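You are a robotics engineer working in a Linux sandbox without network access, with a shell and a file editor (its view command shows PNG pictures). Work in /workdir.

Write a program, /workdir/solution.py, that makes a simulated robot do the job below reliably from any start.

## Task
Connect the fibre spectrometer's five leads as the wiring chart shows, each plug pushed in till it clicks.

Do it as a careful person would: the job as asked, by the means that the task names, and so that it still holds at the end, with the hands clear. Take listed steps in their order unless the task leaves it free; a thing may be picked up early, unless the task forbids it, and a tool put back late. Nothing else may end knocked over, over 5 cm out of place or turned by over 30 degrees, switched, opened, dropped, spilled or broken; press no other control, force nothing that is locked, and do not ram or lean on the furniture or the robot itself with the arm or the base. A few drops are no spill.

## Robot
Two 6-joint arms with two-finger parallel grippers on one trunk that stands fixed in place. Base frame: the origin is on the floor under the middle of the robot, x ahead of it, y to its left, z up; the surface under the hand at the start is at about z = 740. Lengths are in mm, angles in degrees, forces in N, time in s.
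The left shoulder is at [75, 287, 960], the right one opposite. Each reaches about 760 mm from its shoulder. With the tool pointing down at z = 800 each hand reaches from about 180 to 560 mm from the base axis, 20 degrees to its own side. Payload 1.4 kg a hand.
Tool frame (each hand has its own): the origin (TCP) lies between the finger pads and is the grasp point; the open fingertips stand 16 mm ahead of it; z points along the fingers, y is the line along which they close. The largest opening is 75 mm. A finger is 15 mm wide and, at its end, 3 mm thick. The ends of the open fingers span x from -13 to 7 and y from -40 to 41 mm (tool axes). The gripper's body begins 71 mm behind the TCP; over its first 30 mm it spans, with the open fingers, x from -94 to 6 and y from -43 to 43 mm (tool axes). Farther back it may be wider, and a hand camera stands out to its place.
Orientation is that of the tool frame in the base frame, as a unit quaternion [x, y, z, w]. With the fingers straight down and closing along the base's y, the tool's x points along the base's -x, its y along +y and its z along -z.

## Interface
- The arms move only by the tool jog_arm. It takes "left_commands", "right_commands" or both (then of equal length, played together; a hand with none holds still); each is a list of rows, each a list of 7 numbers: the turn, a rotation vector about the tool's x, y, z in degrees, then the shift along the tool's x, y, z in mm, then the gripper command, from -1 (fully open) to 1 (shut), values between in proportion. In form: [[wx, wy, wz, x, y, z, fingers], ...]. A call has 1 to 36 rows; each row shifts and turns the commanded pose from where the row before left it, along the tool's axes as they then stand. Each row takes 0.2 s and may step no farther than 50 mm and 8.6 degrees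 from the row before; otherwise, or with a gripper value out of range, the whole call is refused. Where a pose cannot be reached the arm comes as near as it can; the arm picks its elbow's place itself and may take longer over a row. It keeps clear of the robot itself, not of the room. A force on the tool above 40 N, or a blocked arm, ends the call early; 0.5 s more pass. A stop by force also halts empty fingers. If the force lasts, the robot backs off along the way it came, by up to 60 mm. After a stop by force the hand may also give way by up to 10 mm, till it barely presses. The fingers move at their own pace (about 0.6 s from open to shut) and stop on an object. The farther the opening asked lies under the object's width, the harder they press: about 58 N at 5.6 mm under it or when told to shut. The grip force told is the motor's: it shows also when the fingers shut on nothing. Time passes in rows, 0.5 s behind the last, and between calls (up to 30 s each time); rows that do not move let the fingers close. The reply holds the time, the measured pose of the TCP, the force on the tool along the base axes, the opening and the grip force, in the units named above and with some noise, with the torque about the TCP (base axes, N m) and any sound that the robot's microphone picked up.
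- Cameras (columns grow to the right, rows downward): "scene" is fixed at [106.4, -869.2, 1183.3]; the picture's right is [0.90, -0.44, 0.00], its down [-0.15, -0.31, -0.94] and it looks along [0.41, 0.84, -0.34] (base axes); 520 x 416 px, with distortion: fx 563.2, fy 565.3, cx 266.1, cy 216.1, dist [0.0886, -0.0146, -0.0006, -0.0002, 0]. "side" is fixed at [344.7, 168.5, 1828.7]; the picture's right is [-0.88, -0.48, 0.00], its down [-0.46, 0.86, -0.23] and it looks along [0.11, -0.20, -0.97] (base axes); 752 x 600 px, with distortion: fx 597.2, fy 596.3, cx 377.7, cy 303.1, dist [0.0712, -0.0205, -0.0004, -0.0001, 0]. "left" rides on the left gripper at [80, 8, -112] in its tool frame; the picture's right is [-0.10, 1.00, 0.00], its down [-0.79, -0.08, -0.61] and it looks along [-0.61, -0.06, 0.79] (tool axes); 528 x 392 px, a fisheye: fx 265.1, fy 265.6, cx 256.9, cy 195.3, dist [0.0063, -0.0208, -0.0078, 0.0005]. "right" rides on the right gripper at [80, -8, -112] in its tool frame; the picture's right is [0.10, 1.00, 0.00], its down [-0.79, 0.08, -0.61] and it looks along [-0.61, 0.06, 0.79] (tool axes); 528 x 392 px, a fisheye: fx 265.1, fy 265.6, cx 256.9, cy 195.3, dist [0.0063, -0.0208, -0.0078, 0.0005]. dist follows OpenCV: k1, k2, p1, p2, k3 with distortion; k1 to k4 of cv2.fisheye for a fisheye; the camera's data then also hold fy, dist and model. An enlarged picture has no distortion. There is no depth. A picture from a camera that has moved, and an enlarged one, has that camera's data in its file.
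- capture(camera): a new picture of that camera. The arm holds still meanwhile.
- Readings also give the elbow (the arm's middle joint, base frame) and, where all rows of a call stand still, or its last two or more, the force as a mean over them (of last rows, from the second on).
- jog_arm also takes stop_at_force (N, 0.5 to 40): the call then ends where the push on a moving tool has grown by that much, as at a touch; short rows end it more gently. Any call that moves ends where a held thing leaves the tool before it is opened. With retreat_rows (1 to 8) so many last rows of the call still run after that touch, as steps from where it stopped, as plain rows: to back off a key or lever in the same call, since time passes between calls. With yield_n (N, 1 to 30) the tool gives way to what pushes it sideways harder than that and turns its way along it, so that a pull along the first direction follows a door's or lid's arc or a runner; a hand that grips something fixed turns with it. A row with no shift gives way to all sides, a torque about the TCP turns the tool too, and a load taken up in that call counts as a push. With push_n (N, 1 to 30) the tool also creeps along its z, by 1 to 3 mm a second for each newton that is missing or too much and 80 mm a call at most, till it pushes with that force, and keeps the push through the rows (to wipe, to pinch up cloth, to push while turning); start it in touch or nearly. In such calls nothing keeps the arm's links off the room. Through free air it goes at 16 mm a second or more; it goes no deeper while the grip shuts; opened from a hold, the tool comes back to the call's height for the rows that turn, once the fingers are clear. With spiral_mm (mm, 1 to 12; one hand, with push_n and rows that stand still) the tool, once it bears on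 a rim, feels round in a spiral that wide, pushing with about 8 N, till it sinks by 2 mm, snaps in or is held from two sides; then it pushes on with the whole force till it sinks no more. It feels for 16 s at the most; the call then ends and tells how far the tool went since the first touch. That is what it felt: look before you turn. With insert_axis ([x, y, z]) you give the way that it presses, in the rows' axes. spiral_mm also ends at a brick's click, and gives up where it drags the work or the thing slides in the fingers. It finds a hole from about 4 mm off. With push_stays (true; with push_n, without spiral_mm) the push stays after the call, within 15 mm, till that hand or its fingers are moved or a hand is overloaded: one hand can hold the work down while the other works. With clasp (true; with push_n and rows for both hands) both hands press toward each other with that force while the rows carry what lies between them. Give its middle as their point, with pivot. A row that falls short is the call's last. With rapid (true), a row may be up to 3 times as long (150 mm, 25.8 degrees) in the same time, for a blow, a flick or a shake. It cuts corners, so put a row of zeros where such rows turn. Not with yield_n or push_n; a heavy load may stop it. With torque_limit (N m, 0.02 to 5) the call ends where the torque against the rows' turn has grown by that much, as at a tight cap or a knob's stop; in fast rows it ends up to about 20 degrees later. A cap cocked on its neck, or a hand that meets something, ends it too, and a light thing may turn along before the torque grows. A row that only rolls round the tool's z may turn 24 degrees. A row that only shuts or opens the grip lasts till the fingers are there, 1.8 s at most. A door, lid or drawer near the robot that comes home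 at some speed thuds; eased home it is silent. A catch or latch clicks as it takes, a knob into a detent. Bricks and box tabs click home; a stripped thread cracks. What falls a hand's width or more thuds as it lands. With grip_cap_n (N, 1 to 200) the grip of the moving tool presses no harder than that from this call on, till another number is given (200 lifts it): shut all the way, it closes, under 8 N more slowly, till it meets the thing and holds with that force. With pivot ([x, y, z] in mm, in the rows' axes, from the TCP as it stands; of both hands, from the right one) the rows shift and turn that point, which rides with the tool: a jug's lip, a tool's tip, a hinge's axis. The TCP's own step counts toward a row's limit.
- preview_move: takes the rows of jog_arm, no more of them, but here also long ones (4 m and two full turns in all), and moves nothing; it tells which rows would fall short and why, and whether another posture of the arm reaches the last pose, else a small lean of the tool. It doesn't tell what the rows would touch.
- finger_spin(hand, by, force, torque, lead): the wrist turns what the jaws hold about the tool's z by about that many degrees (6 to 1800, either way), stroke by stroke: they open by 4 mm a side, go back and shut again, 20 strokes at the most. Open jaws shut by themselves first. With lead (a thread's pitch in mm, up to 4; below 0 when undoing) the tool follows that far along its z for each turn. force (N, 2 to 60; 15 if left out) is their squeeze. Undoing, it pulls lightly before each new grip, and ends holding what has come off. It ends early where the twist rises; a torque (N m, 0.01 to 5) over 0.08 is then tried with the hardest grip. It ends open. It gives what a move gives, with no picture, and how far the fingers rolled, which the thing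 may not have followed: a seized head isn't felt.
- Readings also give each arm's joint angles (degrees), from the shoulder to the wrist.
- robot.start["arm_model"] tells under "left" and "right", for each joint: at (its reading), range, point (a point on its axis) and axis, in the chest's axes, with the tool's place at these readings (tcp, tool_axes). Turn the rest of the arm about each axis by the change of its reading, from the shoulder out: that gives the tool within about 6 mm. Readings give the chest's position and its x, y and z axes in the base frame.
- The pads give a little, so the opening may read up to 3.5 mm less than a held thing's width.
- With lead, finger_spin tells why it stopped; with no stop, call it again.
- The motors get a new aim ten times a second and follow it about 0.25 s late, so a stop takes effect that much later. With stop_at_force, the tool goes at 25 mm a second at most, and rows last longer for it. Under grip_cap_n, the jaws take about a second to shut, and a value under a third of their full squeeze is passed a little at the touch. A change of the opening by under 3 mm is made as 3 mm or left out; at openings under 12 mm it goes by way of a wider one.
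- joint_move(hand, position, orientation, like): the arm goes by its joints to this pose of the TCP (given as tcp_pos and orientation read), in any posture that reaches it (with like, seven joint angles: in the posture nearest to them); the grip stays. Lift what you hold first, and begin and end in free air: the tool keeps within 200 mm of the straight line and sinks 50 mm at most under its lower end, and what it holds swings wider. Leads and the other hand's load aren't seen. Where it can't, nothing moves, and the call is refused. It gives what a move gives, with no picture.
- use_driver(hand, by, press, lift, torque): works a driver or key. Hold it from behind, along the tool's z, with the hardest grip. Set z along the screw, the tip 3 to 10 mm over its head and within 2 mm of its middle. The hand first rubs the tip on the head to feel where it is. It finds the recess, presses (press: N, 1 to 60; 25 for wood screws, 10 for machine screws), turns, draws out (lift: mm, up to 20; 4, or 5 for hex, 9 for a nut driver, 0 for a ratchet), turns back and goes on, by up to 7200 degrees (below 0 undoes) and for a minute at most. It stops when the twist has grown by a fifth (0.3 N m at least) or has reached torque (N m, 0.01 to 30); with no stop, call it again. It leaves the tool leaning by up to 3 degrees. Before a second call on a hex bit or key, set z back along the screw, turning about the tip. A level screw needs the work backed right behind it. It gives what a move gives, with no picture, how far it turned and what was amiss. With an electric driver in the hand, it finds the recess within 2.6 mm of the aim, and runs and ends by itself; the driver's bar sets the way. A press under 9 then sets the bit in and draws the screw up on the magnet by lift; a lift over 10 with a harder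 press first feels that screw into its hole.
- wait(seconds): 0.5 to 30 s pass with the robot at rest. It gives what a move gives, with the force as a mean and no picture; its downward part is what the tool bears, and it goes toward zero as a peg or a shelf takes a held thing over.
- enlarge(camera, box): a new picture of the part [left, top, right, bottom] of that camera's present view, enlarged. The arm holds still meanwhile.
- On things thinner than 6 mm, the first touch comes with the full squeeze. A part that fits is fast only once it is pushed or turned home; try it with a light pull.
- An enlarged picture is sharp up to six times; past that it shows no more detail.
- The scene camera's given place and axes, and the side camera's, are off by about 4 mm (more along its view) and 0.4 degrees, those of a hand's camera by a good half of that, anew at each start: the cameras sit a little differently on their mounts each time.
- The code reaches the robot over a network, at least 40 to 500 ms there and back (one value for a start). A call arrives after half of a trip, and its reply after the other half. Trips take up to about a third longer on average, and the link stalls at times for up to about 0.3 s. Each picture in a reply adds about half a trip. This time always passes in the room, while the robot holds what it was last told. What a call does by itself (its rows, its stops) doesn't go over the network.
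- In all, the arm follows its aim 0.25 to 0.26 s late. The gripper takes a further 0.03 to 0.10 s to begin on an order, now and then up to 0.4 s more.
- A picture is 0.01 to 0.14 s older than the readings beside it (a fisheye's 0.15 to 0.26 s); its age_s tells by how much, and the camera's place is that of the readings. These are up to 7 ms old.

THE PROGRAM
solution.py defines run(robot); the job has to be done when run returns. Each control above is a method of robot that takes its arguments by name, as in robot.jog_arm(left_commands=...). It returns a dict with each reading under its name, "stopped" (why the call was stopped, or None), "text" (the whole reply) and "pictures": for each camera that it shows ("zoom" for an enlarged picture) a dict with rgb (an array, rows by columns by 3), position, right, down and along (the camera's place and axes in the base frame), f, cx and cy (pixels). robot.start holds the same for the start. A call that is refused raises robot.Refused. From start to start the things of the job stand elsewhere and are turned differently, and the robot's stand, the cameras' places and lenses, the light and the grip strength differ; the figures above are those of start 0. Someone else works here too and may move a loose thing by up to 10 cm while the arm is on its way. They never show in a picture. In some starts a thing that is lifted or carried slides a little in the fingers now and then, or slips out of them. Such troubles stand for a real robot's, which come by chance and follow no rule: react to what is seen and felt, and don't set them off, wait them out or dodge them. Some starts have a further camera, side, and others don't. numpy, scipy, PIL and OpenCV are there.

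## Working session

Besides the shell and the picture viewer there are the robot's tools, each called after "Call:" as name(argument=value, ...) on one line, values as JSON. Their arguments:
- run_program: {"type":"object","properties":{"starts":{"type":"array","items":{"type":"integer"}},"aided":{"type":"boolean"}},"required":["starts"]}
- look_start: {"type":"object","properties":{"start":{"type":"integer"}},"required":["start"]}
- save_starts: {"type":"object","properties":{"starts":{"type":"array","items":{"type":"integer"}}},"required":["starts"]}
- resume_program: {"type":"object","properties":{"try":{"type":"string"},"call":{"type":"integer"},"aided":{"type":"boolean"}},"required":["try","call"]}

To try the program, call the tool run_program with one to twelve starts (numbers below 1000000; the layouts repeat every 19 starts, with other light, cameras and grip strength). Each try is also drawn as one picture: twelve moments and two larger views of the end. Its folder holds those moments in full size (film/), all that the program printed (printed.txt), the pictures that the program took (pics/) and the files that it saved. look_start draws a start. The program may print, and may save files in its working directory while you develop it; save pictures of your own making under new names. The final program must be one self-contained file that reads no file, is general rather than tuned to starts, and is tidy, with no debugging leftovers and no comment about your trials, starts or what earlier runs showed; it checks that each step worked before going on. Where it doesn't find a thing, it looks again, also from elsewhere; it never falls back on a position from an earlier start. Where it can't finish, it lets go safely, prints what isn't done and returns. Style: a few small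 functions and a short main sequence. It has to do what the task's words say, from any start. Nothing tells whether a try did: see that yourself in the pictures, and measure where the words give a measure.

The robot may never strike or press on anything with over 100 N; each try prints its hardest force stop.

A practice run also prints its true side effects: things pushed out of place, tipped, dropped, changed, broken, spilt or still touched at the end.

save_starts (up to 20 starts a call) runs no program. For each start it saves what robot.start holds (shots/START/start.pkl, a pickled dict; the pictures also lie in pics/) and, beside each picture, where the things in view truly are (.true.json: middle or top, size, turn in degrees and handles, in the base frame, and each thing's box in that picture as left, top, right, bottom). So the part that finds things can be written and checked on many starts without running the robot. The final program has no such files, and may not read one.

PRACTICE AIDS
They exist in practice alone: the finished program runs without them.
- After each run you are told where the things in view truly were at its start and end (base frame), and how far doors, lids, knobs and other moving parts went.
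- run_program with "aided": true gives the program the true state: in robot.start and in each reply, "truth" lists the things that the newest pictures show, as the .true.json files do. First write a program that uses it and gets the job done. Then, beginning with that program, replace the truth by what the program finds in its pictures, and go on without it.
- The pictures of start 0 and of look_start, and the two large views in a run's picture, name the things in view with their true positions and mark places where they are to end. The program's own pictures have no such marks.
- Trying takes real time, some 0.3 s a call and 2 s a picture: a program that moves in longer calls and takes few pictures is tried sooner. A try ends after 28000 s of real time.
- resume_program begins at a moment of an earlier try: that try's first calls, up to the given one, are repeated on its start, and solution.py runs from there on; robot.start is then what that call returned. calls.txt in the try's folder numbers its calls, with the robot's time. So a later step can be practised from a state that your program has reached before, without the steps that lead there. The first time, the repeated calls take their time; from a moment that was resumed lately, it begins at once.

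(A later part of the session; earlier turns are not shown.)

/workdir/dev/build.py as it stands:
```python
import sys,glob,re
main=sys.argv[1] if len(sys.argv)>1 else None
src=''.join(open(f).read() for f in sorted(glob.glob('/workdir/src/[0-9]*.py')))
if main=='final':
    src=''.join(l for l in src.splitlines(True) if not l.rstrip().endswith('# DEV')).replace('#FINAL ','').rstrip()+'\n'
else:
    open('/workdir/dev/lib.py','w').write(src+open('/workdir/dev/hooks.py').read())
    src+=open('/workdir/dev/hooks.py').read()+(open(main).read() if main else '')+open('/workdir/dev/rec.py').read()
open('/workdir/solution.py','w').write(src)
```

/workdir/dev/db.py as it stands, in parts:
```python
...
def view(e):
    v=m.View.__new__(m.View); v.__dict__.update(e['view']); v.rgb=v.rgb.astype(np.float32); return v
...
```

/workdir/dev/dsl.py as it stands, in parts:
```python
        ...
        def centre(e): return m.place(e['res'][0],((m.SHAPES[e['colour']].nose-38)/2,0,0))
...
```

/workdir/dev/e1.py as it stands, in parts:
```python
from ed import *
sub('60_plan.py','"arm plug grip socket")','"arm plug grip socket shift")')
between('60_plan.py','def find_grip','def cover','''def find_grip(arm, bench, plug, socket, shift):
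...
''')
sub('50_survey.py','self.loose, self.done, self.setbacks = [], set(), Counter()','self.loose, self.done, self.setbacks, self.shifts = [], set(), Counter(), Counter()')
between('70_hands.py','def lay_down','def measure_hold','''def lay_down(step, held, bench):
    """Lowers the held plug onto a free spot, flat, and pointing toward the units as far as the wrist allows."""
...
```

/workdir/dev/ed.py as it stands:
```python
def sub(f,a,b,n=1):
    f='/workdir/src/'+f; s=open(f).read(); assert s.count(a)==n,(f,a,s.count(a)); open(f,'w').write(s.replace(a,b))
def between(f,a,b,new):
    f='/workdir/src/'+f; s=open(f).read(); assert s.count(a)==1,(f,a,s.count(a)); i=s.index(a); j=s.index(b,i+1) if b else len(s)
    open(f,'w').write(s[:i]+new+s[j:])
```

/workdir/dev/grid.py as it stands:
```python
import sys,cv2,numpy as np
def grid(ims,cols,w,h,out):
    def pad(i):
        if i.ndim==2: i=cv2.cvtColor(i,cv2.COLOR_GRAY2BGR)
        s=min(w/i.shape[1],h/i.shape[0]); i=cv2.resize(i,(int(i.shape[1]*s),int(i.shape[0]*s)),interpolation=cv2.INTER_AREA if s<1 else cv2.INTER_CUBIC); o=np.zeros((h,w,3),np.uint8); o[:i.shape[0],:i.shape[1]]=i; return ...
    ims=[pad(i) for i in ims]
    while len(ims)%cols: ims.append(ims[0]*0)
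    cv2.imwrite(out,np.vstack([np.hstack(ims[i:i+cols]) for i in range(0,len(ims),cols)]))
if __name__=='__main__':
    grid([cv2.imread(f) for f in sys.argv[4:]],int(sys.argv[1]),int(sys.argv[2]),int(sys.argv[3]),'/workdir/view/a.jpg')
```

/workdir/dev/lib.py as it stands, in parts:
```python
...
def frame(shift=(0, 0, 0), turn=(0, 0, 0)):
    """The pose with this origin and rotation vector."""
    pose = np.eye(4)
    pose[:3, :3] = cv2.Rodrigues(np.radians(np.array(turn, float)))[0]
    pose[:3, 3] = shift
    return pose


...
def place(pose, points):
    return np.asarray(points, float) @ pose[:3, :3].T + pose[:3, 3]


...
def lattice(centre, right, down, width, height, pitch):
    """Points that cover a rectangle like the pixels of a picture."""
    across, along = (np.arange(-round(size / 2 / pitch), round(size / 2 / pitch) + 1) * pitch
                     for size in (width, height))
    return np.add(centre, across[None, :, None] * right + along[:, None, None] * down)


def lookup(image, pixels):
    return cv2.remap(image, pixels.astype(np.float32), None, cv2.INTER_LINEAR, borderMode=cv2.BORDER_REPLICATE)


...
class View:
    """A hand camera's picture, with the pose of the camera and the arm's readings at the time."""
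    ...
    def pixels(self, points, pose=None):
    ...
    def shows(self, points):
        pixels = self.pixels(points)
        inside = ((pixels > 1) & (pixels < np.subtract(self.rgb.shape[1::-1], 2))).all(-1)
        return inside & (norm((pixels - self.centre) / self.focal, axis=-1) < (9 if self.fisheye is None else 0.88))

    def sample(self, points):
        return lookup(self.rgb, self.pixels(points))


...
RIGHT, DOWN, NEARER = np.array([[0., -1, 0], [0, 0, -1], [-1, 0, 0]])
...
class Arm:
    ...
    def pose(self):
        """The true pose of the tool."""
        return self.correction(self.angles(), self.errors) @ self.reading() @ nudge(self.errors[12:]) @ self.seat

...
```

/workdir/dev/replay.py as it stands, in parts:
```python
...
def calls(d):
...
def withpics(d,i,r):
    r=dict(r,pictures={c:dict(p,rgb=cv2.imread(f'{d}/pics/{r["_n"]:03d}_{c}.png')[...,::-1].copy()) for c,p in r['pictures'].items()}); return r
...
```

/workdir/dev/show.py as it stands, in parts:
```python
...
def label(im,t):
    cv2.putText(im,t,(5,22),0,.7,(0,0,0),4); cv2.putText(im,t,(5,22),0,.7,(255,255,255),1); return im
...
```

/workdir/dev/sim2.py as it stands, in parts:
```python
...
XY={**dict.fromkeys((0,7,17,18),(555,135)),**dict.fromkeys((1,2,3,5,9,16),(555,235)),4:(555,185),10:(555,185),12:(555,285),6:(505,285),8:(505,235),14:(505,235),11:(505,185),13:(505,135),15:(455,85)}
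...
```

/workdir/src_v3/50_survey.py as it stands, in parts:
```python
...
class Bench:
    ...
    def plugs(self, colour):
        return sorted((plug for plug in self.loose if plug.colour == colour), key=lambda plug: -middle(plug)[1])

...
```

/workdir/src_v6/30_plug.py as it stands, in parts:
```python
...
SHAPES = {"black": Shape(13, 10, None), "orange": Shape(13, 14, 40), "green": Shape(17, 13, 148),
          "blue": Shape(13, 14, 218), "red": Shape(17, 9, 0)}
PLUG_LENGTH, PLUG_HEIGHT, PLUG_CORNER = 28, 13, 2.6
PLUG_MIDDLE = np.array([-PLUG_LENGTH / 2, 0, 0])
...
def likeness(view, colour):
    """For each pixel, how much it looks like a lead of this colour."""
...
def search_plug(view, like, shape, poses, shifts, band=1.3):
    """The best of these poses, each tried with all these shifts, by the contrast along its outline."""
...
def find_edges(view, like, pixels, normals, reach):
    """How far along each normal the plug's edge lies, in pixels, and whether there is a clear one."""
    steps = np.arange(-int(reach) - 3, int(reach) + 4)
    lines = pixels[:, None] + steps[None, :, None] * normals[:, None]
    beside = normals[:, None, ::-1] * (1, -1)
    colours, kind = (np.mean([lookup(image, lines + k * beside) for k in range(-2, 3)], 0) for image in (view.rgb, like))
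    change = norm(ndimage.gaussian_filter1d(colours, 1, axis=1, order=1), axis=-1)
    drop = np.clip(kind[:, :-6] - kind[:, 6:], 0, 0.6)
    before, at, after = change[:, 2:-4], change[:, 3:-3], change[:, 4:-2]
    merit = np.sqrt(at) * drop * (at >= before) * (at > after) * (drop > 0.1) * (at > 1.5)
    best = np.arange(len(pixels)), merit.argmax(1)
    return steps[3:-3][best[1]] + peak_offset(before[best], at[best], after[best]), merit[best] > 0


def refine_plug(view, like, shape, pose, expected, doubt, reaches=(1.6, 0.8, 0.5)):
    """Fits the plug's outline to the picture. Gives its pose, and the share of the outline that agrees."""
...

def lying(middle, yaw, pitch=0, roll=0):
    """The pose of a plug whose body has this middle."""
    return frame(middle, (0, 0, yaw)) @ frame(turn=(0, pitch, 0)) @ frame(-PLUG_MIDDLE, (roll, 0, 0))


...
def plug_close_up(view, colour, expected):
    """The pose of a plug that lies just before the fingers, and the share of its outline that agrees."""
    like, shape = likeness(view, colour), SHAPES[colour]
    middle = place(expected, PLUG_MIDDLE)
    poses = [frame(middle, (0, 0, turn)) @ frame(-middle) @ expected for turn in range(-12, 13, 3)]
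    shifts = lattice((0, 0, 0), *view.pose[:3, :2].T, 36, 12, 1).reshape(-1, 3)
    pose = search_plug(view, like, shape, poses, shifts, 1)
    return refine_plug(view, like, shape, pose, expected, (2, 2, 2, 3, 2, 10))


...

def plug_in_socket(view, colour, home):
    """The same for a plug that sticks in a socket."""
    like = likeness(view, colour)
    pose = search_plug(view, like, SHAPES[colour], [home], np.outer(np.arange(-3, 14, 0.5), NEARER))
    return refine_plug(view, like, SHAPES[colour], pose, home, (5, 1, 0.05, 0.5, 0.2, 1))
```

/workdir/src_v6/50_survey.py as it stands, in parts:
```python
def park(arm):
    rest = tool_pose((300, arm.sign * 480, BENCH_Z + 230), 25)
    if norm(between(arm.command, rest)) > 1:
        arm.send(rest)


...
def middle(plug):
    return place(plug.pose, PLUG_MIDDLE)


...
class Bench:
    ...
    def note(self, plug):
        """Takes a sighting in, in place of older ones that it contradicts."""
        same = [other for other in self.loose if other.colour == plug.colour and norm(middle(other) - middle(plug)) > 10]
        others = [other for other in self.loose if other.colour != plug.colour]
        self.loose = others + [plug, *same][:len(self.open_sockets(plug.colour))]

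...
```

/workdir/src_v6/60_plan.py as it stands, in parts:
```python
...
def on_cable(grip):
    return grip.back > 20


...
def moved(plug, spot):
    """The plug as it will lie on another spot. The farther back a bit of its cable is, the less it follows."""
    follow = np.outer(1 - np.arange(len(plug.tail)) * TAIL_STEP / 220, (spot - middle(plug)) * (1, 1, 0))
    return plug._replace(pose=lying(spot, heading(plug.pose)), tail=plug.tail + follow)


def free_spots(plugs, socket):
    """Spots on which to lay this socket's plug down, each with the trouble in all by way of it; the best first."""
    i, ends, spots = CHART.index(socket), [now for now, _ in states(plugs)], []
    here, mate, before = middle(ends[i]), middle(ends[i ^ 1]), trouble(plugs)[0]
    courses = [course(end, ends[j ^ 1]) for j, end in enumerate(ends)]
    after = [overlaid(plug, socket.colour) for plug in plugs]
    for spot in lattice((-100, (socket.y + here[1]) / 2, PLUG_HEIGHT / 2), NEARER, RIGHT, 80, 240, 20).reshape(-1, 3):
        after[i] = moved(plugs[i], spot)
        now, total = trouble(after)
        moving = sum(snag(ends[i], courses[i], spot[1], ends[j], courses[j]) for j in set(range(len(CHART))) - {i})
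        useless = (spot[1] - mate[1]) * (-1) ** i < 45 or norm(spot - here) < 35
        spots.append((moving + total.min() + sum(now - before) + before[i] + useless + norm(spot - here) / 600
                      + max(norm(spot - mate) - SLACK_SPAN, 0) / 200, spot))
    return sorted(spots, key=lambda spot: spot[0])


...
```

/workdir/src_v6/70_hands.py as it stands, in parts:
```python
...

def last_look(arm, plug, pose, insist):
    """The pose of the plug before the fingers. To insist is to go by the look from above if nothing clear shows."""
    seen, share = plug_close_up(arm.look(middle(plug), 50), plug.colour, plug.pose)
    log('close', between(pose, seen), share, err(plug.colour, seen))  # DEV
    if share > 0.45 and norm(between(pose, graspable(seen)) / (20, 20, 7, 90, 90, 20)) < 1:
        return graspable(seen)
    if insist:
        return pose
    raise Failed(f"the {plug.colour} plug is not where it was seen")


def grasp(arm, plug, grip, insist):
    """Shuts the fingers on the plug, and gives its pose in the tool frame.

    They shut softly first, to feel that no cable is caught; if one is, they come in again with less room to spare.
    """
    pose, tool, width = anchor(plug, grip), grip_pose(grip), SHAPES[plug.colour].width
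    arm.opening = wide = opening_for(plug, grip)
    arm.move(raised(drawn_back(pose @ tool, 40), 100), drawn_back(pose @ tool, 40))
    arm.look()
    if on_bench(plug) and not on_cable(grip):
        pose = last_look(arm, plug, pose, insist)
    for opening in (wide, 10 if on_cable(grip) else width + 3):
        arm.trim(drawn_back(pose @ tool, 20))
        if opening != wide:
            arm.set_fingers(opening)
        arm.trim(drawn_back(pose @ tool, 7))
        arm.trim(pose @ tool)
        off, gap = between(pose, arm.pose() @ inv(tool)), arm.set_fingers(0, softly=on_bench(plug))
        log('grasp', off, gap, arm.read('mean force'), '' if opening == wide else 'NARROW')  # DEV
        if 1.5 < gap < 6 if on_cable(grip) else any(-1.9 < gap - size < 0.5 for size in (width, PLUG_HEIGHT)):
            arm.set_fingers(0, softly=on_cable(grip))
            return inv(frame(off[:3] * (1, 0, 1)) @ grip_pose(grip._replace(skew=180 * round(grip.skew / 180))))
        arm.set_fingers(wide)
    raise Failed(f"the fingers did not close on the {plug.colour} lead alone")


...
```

```bash
cd /workdir && grep -h " P \|!!\| F " runs/022_start33/log.txt | cut -c1-130; echo; grep -h "!!\| F " runs/033_start110/log.txt | cut -c1-130; for r in 026_start76:291:345 026_start81:233:285; do IFS=: read a b c <<<$r; echo $a; awk -v b=$b -v c=$c '{n=substr($1,2)+0; if(n>=b&&n<=c&&$3=="F")print}' runs/$a/log.txt | cut -c1-130; done
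```

```text
[53 825s] !! pop None
[56 831s] !! None stopped in row 3 (right hand): the arm was blocked (hand on something outside); the commanded pose is now the me
[92 877s] F 0 [-10.71   1.01   0.05  -0.01   0.33   0.47] [-1.62 -1.41  0.88] 5
[94 880s] F 3 [-6.12  1.07  0.02 -0.23  0.25 -0.03] [-4.63 -1.52  0.05] 10
[96 882s] F 6 [-3.61  1.06 -0.02 -0.09  0.18  0.07] [-9.07 -1.35  1.6 ] 20
[97 884s] !! snap None
[98 884s] F 9 [ 0.94  1.07 -0.07  0.25  0.04 -0.13] [-10.99  -0.76   0.87] 28
[100 886s] F 12 [ 0.85  1.1  -0.07 -0.2   0.61 -0.06] [-20.05  -1.66   7.  ] 40
[134 933s] F 0 [-9.56 -0.64  0.09  0.09  0.01  0.08] [-1.72 -1.3   0.91] 5
[136 936s] F 3 [-7.35 -0.71  0.07 -0.3   0.18  0.29] [-6.68 -0.3   2.84] 12
[138 938s] F 6 [-4.8  -0.69  0.1  -0.1   0.2   0.15] [-8.19 -0.58  1.39] 20
[140 940s] F 9 [-3.47 -0.73  0.08 -0.13  0.27  0.27] [-13.25  -0.54   4.51] 29
[142 942s] F 12 [-0.86 -0.87  0.06 -0.18  0.09  0.1 ] [-15.71  -1.06   3.57] 37
[143 944s] !! snap None
[144 944s] F 15 [ 1.31 -0.85  0.04  0.2  -0.03  0.12] [-16.12   1.48   2.36] 45
[146 946s] F 18 [ 1.31 -0.83 -0.04  0.11  0.34  0.05] [-27.26  -0.26   7.88] 55

[40 761s] !! pop None
[56 780s] F 0 [-12.31  -0.12   0.03  -0.    -0.04  -0.19] [-1.85  1.04  0.78] 2
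[58 782s] F 3 [-11.36  -0.01  -0.03   0.04  -0.31  -0.33] [-3.03  0.26  0.44] 6
[60 784s] F 6 [-9.86  0.02 -0.03  0.07 -0.28 -0.19] [-5.08 -0.55 -0.05] 13
[62 786s] F 9 [-7.62  0.18  0.03 -0.36 -0.18 -0.16] [-6.73 -0.2  -2.72] 20
[64 788s] F 12 [-6.57  0.2   0.01 -0.36 -0.24 -0.32] [-10.84  -1.4   -0.88] 29
[66 789s] F 15 [-5.23  0.21  0.02 -0.42 -0.23 -0.38] [-13.22  -2.21   0.22] 37
[67 791s] !! snap None
[68 791s] F 18 [-2.39  0.13  0.09 -0.58 -0.19 -0.1 ] [-17.09  -0.7    0.02] 43
[70 793s] F 21 [-0.97  0.15  0.07 -0.19  0.07 -0.37] [-23.65   0.61   5.11] 52
026_start76
[313 464s] F 0 [-10.75   0.34   0.1   -0.17   0.05  -0.22] [-1.7   0.97  0.07] 2
[315 466s] F 3 [-8.05  0.33  0.    0.16  0.19 -0.21] [-4.42 -0.63  1.98] 11
[317 469s] F 6 [-5.34  0.38  0.01 -0.13 -0.08 -0.15] [-4.59 -1.55  0.14] 21
[319 471s] F 9 [-3.44  0.36  0.05  0.15  0.29 -0.25] [-12.1    0.36   2.01] 32
[321 474s] F 12 [-3.32  0.36  0.08  0.2   0.6  -0.34] [-17.39   0.55   4.92] 43
[323 477s] F 15 [-3.09  0.35  0.06  0.21  0.53 -0.3 ] [-18.95  -0.19   5.55] 53
[325 479s] F 18 [ 0.03  0.33  0.01 -0.18 -0.02 -0.17] [-15.79  -0.79   0.36] 61
[327 482s] F 21 [ 1.3   0.32 -0.05 -0.2   0.29 -0.02] [-27.04   0.69   4.1 ] 72
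[329 484s] F 24 [ 1.28  0.33 -0.04 -0.17  0.54 -0.03] [-26.99  -2.11   4.82] 83
[331 487s] F 27 [ 1.24  0.32 -0.01 -0.04  0.86  0.01] [-32.43   0.07   5.61] 93
026_start81
[255 348s] F 0 [-9.98  0.26  0.07  0.33 -0.03 -0.51] [-1.77  0.05  1.47] 1
[257 350s] F 3 [-7.79  0.09  0.03  0.3  -0.06 -0.46] [-7.92  0.5   3.59] 11
[259 352s] F 6 [-5.83  0.1   0.06  0.25 -0.18 -0.57] [-5.11 -0.42  1.16] 22
[261 354s] F 9 [-4.62  0.07  0.11  0.3   0.06 -0.48] [-11.63   0.66   1.86] 33
[263 356s] F 12 [-3.67  0.07  0.14  0.26  0.31 -0.46] [-14.18   0.72   2.42] 44
[265 359s] F 15 [-3.51  0.07  0.08  0.29  0.27 -0.46] [-17.     0.05   5.34] 56
[267 361s] F 18 [-0.73 -0.02  0.07  0.06 -0.21 -0.2 ] [-15.42  -0.04   0.86] 65
[269 363s] F 21 [ 1.   -0.01 -0.02 -0.18 -0.32 -0.07] [-23.68   1.48   3.2 ] 77
[271 365s] F 24 [ 0.94 -0.01  0.   -0.07  0.35 -0.13] [-27.64   0.58   7.22] 89
```

```bash
cd /workdir && python3 dev/build.py && cd dev && cat > chart.py <<'E'
from replay import *
import lib as m, glob
from sim2 import XY
from grid import grid
from show import label
out={}
for d in sorted(glob.glob('/workdir/runs/026*')+glob.glob('/workdir/runs/032*')):
    s=int(d.split('start')[1])%19
    if s in out: continue
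    X,Y=XY[s]; pts=m.lattice((X+271,Y-221,935),np.array([0,-1.,0]),np.array([-.17,0,-.98]),420,270,1); best=(0,)
    for i,(n,k,r) in enumerate(calls(d)):
        if n=='capture':
            (c,p),=r['pictures'].items(); v=m.View(dict(p,rgb=np.zeros((392,528,3),np.uint8))); q=pts[::12,::12]; px=v.pixels(q)
            ok=v.shows(q)&~((px[...,1]>150)&(abs(px[...,0]-257)<(150 if True else 0)))
            cam=v.pose[:3,3]; t=(X+110-cam[0])/(q[...,0]-cam[0]); ok&=cam[2]+t*(q[...,2]-cam[2])>835
            sc=ok.mean()**2*cv2.contourArea(px[[0,0,-1,-1],[0,-1,-1,0]].astype(np.float32))
            if sc>best[0]: best=(sc,i,r,c)
    v=m.View(withpics(d,best[1],best[2])['pictures'][best[3]]); out[s]=label(np.clip(v.sample(pts)[...,::-1],0,255).astype(np.uint8).copy(),str(s))
grid([out[k] for k in sorted(out)],4,380,245,'/workdir/view/a.jpg')
E
python3 chart.py; ls ../shots | tr '\n' ' '
```

```text
0 1 10 11 12 13 14 15 16 17 18 19 2 3 4 5 6 7 8 9 
```

View /workdir/view/a.jpg

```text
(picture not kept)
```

```bash
cd /workdir && cat src/20_row.py && cat dev/build.py && python3 dev/build.py final && awk 'length>120{print FILENAME":"FNR": "length}' solution.py; wc -l solution.py; grep -n "DEV\|FINAL\|log(\|dbg(" solution.py
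```

```text
# ---------------------------------------------------------------- finding the row of units

Mark = namedtuple("Mark", "centre down grey blur")
RIGHT, DOWN, NEARER = np.array([[0., -1, 0], [0, 0, -1], [-1, 0, 0]])
MARK_PITCH = 0.3


def rounded(y, z, width, height, radius, pitch):
    """How much of each pixel a rounded rectangle covers."""
    a, b = abs(y) - width / 2 + radius, abs(z) - height / 2 + radius
    distance = np.hypot(np.maximum(a, 0), np.maximum(b, 0)) + np.minimum(np.maximum(a, b), 0) - radius
    return np.clip(0.5 - distance / pitch, 0, 1)[..., None]


def draw_fronts(points, pitch):
    """The colours of the units' fronts, without their lettering."""
    y, z = points[..., 1], points[..., 2] - SOCKET_Z
    image = np.full(points.shape, 90.)
    for unit in UNITS:
        image[(y < unit.left) & (y > unit.right)] = unit.colour
    for socket in CHART:
        for shape, grey in ((24.2, 22.2, 3.2), 40), ((23.2, 21.2, 2.8), 135), (HOLES[socket.colour], 45):
            image += (grey - image) * rounded(y - socket.y, z, *shape, pitch)
    return image.astype(np.float32)


def known_marks():
    """Each socket's plate, and the arrow above it on the unit's top."""
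    marks = []
    for socket in CHART:
        unit = next(unit for unit in UNITS if unit.right < socket.y < unit.left)
        centre = np.array([0, socket.y, SOCKET_Z])
        plate = draw_fronts(lattice(centre, RIGHT, DOWN, 29, 27, MARK_PITCH), MARK_PITCH)
        x, y, _ = np.moveaxis(lattice((9.5, 0, 0), RIGHT, NEARER, 18, 11, MARK_PITCH), -1, 0)
        arrow = ((x < 12.3) & (abs(y) < (x - 5) * 0.69)).astype(np.float32)
        marks += [Mark(centre, DOWN, plate.mean(-1), 0),
                  Mark(np.array([9.5, socket.y, unit.height]), NEARER, arrow if unit.colour[0] < 90 else -arrow, 0)]
    return marks


def pixel_size(view, centre, down):
    """How many mm of a face one pixel covers, across and downward."""
    pixels = view.pixels([centre, centre + RIGHT, centre + down])
    return 1 / (norm(pixels[1:] - pixels[0], axis=1) + 1e-6)


def find_mark(view, mark, reach):
    """The pixel at which a mark shows, within reach mm of where it is expected, and how sure that is; or None."""
    size = pixel_size(view, mark.centre, mark.down)
    height, width = (np.array(mark.grey.shape) - 1) * MARK_PITCH
    corners = [mark.centre + a * width * RIGHT + b * height * mark.down for a, b in product((-.5, .5), repeat=2)]
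    facing = (view.pose[:3, 3] - mark.centre) @ np.cross(mark.down, RIGHT) > 0
    if not facing or size.max() > height / 6 or not view.shows(corners).all():
        return None
    seen = view.sample(lattice(mark.centre, RIGHT, mark.down, width + 2 * reach, height + 2 * reach, MARK_PITCH))
    blur = 0.8 * np.sqrt(np.maximum(size ** 2 - mark.blur ** 2, 0.01)) / MARK_PITCH
    best, across, along = best_match(seen.mean(-1), cv2.GaussianBlur(mark.grey, (0, 0), blur[0], sigmaY=blur[1]))
    if best < 0.8:
        return None
    pixel = view.pixels(mark.centre + (across * RIGHT + along * mark.down) * MARK_PITCH)
    return pixel, 0.15 + 0.08 / size.min() + 2 * (1 - best)


def learn_lettering(view, marks):
    """Adds patches of the lettering in a registered view to the marks; they stay in sight when plugs hide plates."""
    for unit, z in product(UNITS, (16, 62)):
        for y in np.arange(unit.right + 13, unit.left - 12, 11):
            centre = np.array([0., y, z])
            points = lattice(centre, RIGHT, DOWN, 16, 13, MARK_PITCH)
            if view.shows(points).all() and all(norm(mark.centre - centre) > 1 for mark in marks):
                grey = view.sample(points).mean(-1)
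                borders = np.r_[grey[:3], grey[-3:]]
                if grey.std() > max(0.12 * grey.mean(), 3 * borders.std()):
                    marks.append(Mark(centre, DOWN, grey, pixel_size(view, centre, DOWN)))


def locate(view, marks, covariance, hint=None):
    """Corrects the view's pose by the marks in it. Gives the nudge, its covariance and how many marks agree."""
    guess, step, spread, agreeing = view.pose, np.zeros(6), covariance, 0
    centres = np.array([mark.centre for mark in marks])
    slope = jacobian(lambda six: place(guess @ nudge(six) @ inv(guess), centres), step)
    if hint is not None:
        view.pose = hint
    for _ in range(3):
        reach = np.clip(3 * np.sqrt(np.einsum("nki,ij,nkj->n", slope, spread, slope)), 2, 16)
        found = [(mark.centre, *hit) for mark, far in zip(marks, reach) if (hit := find_mark(view, mark, far))]
        if len(found) < 2:
            break
        points, pixels, sigmas = map(np.array, zip(*found))

        def misfit(six):
            return (view.pixels(points, guess @ nudge(six)) - pixels) / sigmas[:, None]
        step, spread = fit(misfit, covariance, (30, 10, 5, 2.5, 2.5))
        agreeing = int((norm(misfit(step), axis=1) < 3).sum())
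        view.pose = guess @ nudge(step)
        view.found = (points, pixels, sigmas, misfit(step))  # DEV
    return step, spread, agreeing


def search_unit(view, unit):
    """Likely poses of the camera in the row frame, the best first, from a view whose pose is in the base frame."""
    middle = np.array([0, (unit.left + unit.right) / 2, SOCKET_Z])

    def detail(image):
        return cv2.GaussianBlur(image, (0, 0), 1) - 0.7 * cv2.GaussianBlur(image, (0, 0), 8)
    pattern = detail(draw_fronts(lattice(middle, RIGHT, DOWN, 150, 36, 2), 2))
    guesses = []
    for x, roll in product(range(380, 660, 12), (-5, 0, 5)):
        rolled = frame((x, view.pose[1, 3], BENCH_Z + SOCKET_Z), (roll, 0, 0))
        seen = view.sample(place(rolled, lattice((0, 0, 0), RIGHT, DOWN, 640, 180, 2)))
        best, across, along = best_match(detail(seen), pattern)
        guesses.append((best, inv(rolled @ frame(2 * (across * RIGHT + along * DOWN) - middle)) @ view.pose))
    return [pose for _, pose in sorted(guesses, key=lambda guess: -guess[0])[:4]]


import sys,glob,re
main=sys.argv[1] if len(sys.argv)>1 else None
src=''.join(open(f).read() for f in sorted(glob.glob('/workdir/src/[0-9]*.py')))
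if main=='final':
    src=''.join(l for l in src.splitlines(True) if not l.rstrip().endswith('# DEV')).replace('#FINAL ','').rstrip()+'\n'
else:
    open('/workdir/dev/lib.py','w').write(src+open('/workdir/dev/hooks.py').read())
    src+=open('/workdir/dev/hooks.py').read()+(open(main).read() if main else '')+open('/workdir/dev/rec.py').read()
open('/workdir/solution.py','w').write(src)
solution.py:332: 121
solution.py:817: 121
1349 solution.py
274:    red, green, blue = cv2.split(np.log(cv2.GaussianBlur(view.rgb, (0, 0), 0.7) / view.white + 6))
444:    coloured, light = likeness(view, colour), np.log(cv2.GaussianBlur(view.rgb, (0, 0), 1) + 6).mean(-1)
```

```bash
cd /workdir/dev && python3 - <<'E'
from ed import *
sub('30_plug.py','''    colours, kind = (np.mean([lookup(image, lines + k * beside) for k in range(-2, 3)], 0) for image in (view.rgb, like))''','''    colours, kind = (np.mean([lookup(image, lines + k * beside) for k in range(-2, 3)], 0)
                     for image in (view.rgb, like))''')
sub('50_survey.py','''        same = [other for other in self.loose if other.colour == plug.colour and norm(middle(other) - middle(plug)) > 10]
        others = [other for other in self.loose if other.colour != plug.colour]''','''        same = [old for old in self.loose if old.colour == plug.colour and norm(middle(old) - middle(plug)) > 10]
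        others = [old for old in self.loose if old.colour != plug.colour]''')
sub('50_survey.py','''def park(arm):''','''# ---------------------------------------------------------------- getting the arms ready

def park(arm):''')
sub('60_plan.py','moved(plugs[i], spot)','moved(ends[i], spot)')
sub('70_hands.py','''        if 1.5 < gap < 6 if on_cable(grip) else any(-1.9 < gap - size < 0.5 for size in (width, PLUG_HEIGHT)):''','''        if right_gap(gap, width, grip):''')
sub('70_hands.py','''def last_look(''','''def right_gap(gap, width, grip):
    """Whether the shut fingers stand as far apart as they should with nothing else between them."""
    if on_cable(grip):
        return 1.5 < gap < 6
    return any(-1.9 < gap - size < 0.5 for size in (width, PLUG_HEIGHT))


def last_look(''')
sub('30_plug.py','''def lying(middle, yaw, pitch=0, roll=0):
    """The pose of a plug whose body has this middle."""
    return frame(middle,''','''def lying(centre, yaw, pitch=0, roll=0):
    """The pose of a plug whose body has this centre."""
    return frame(centre,''')
sub('30_plug.py','''    middle = place(expected, PLUG_MIDDLE)
    poses = [frame(middle, (0, 0, turn)) @ frame(-middle) @ expected''','''    centre = place(expected, PLUG_MIDDLE)
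    poses = [frame(centre, (0, 0, turn)) @ frame(-centre) @ expected''')
between('30_plug.py','def plug_in_socket(',None,'''def plug_in_socket(view, colour, expected):
    """The same for a plug that sticks in a socket."""
    like = likeness(view, colour)
    pose = search_plug(view, like, SHAPES[colour], [expected], np.outer(np.arange(-3, 14, 0.5), NEARER))
    return refine_plug(view, like, SHAPES[colour], pose, expected, (5, 1, 0.05, 0.5, 0.2, 1))


''')
E
cd .. && python3 dev/build.py && python3 dev/lint.py
```

```text
unused []
```

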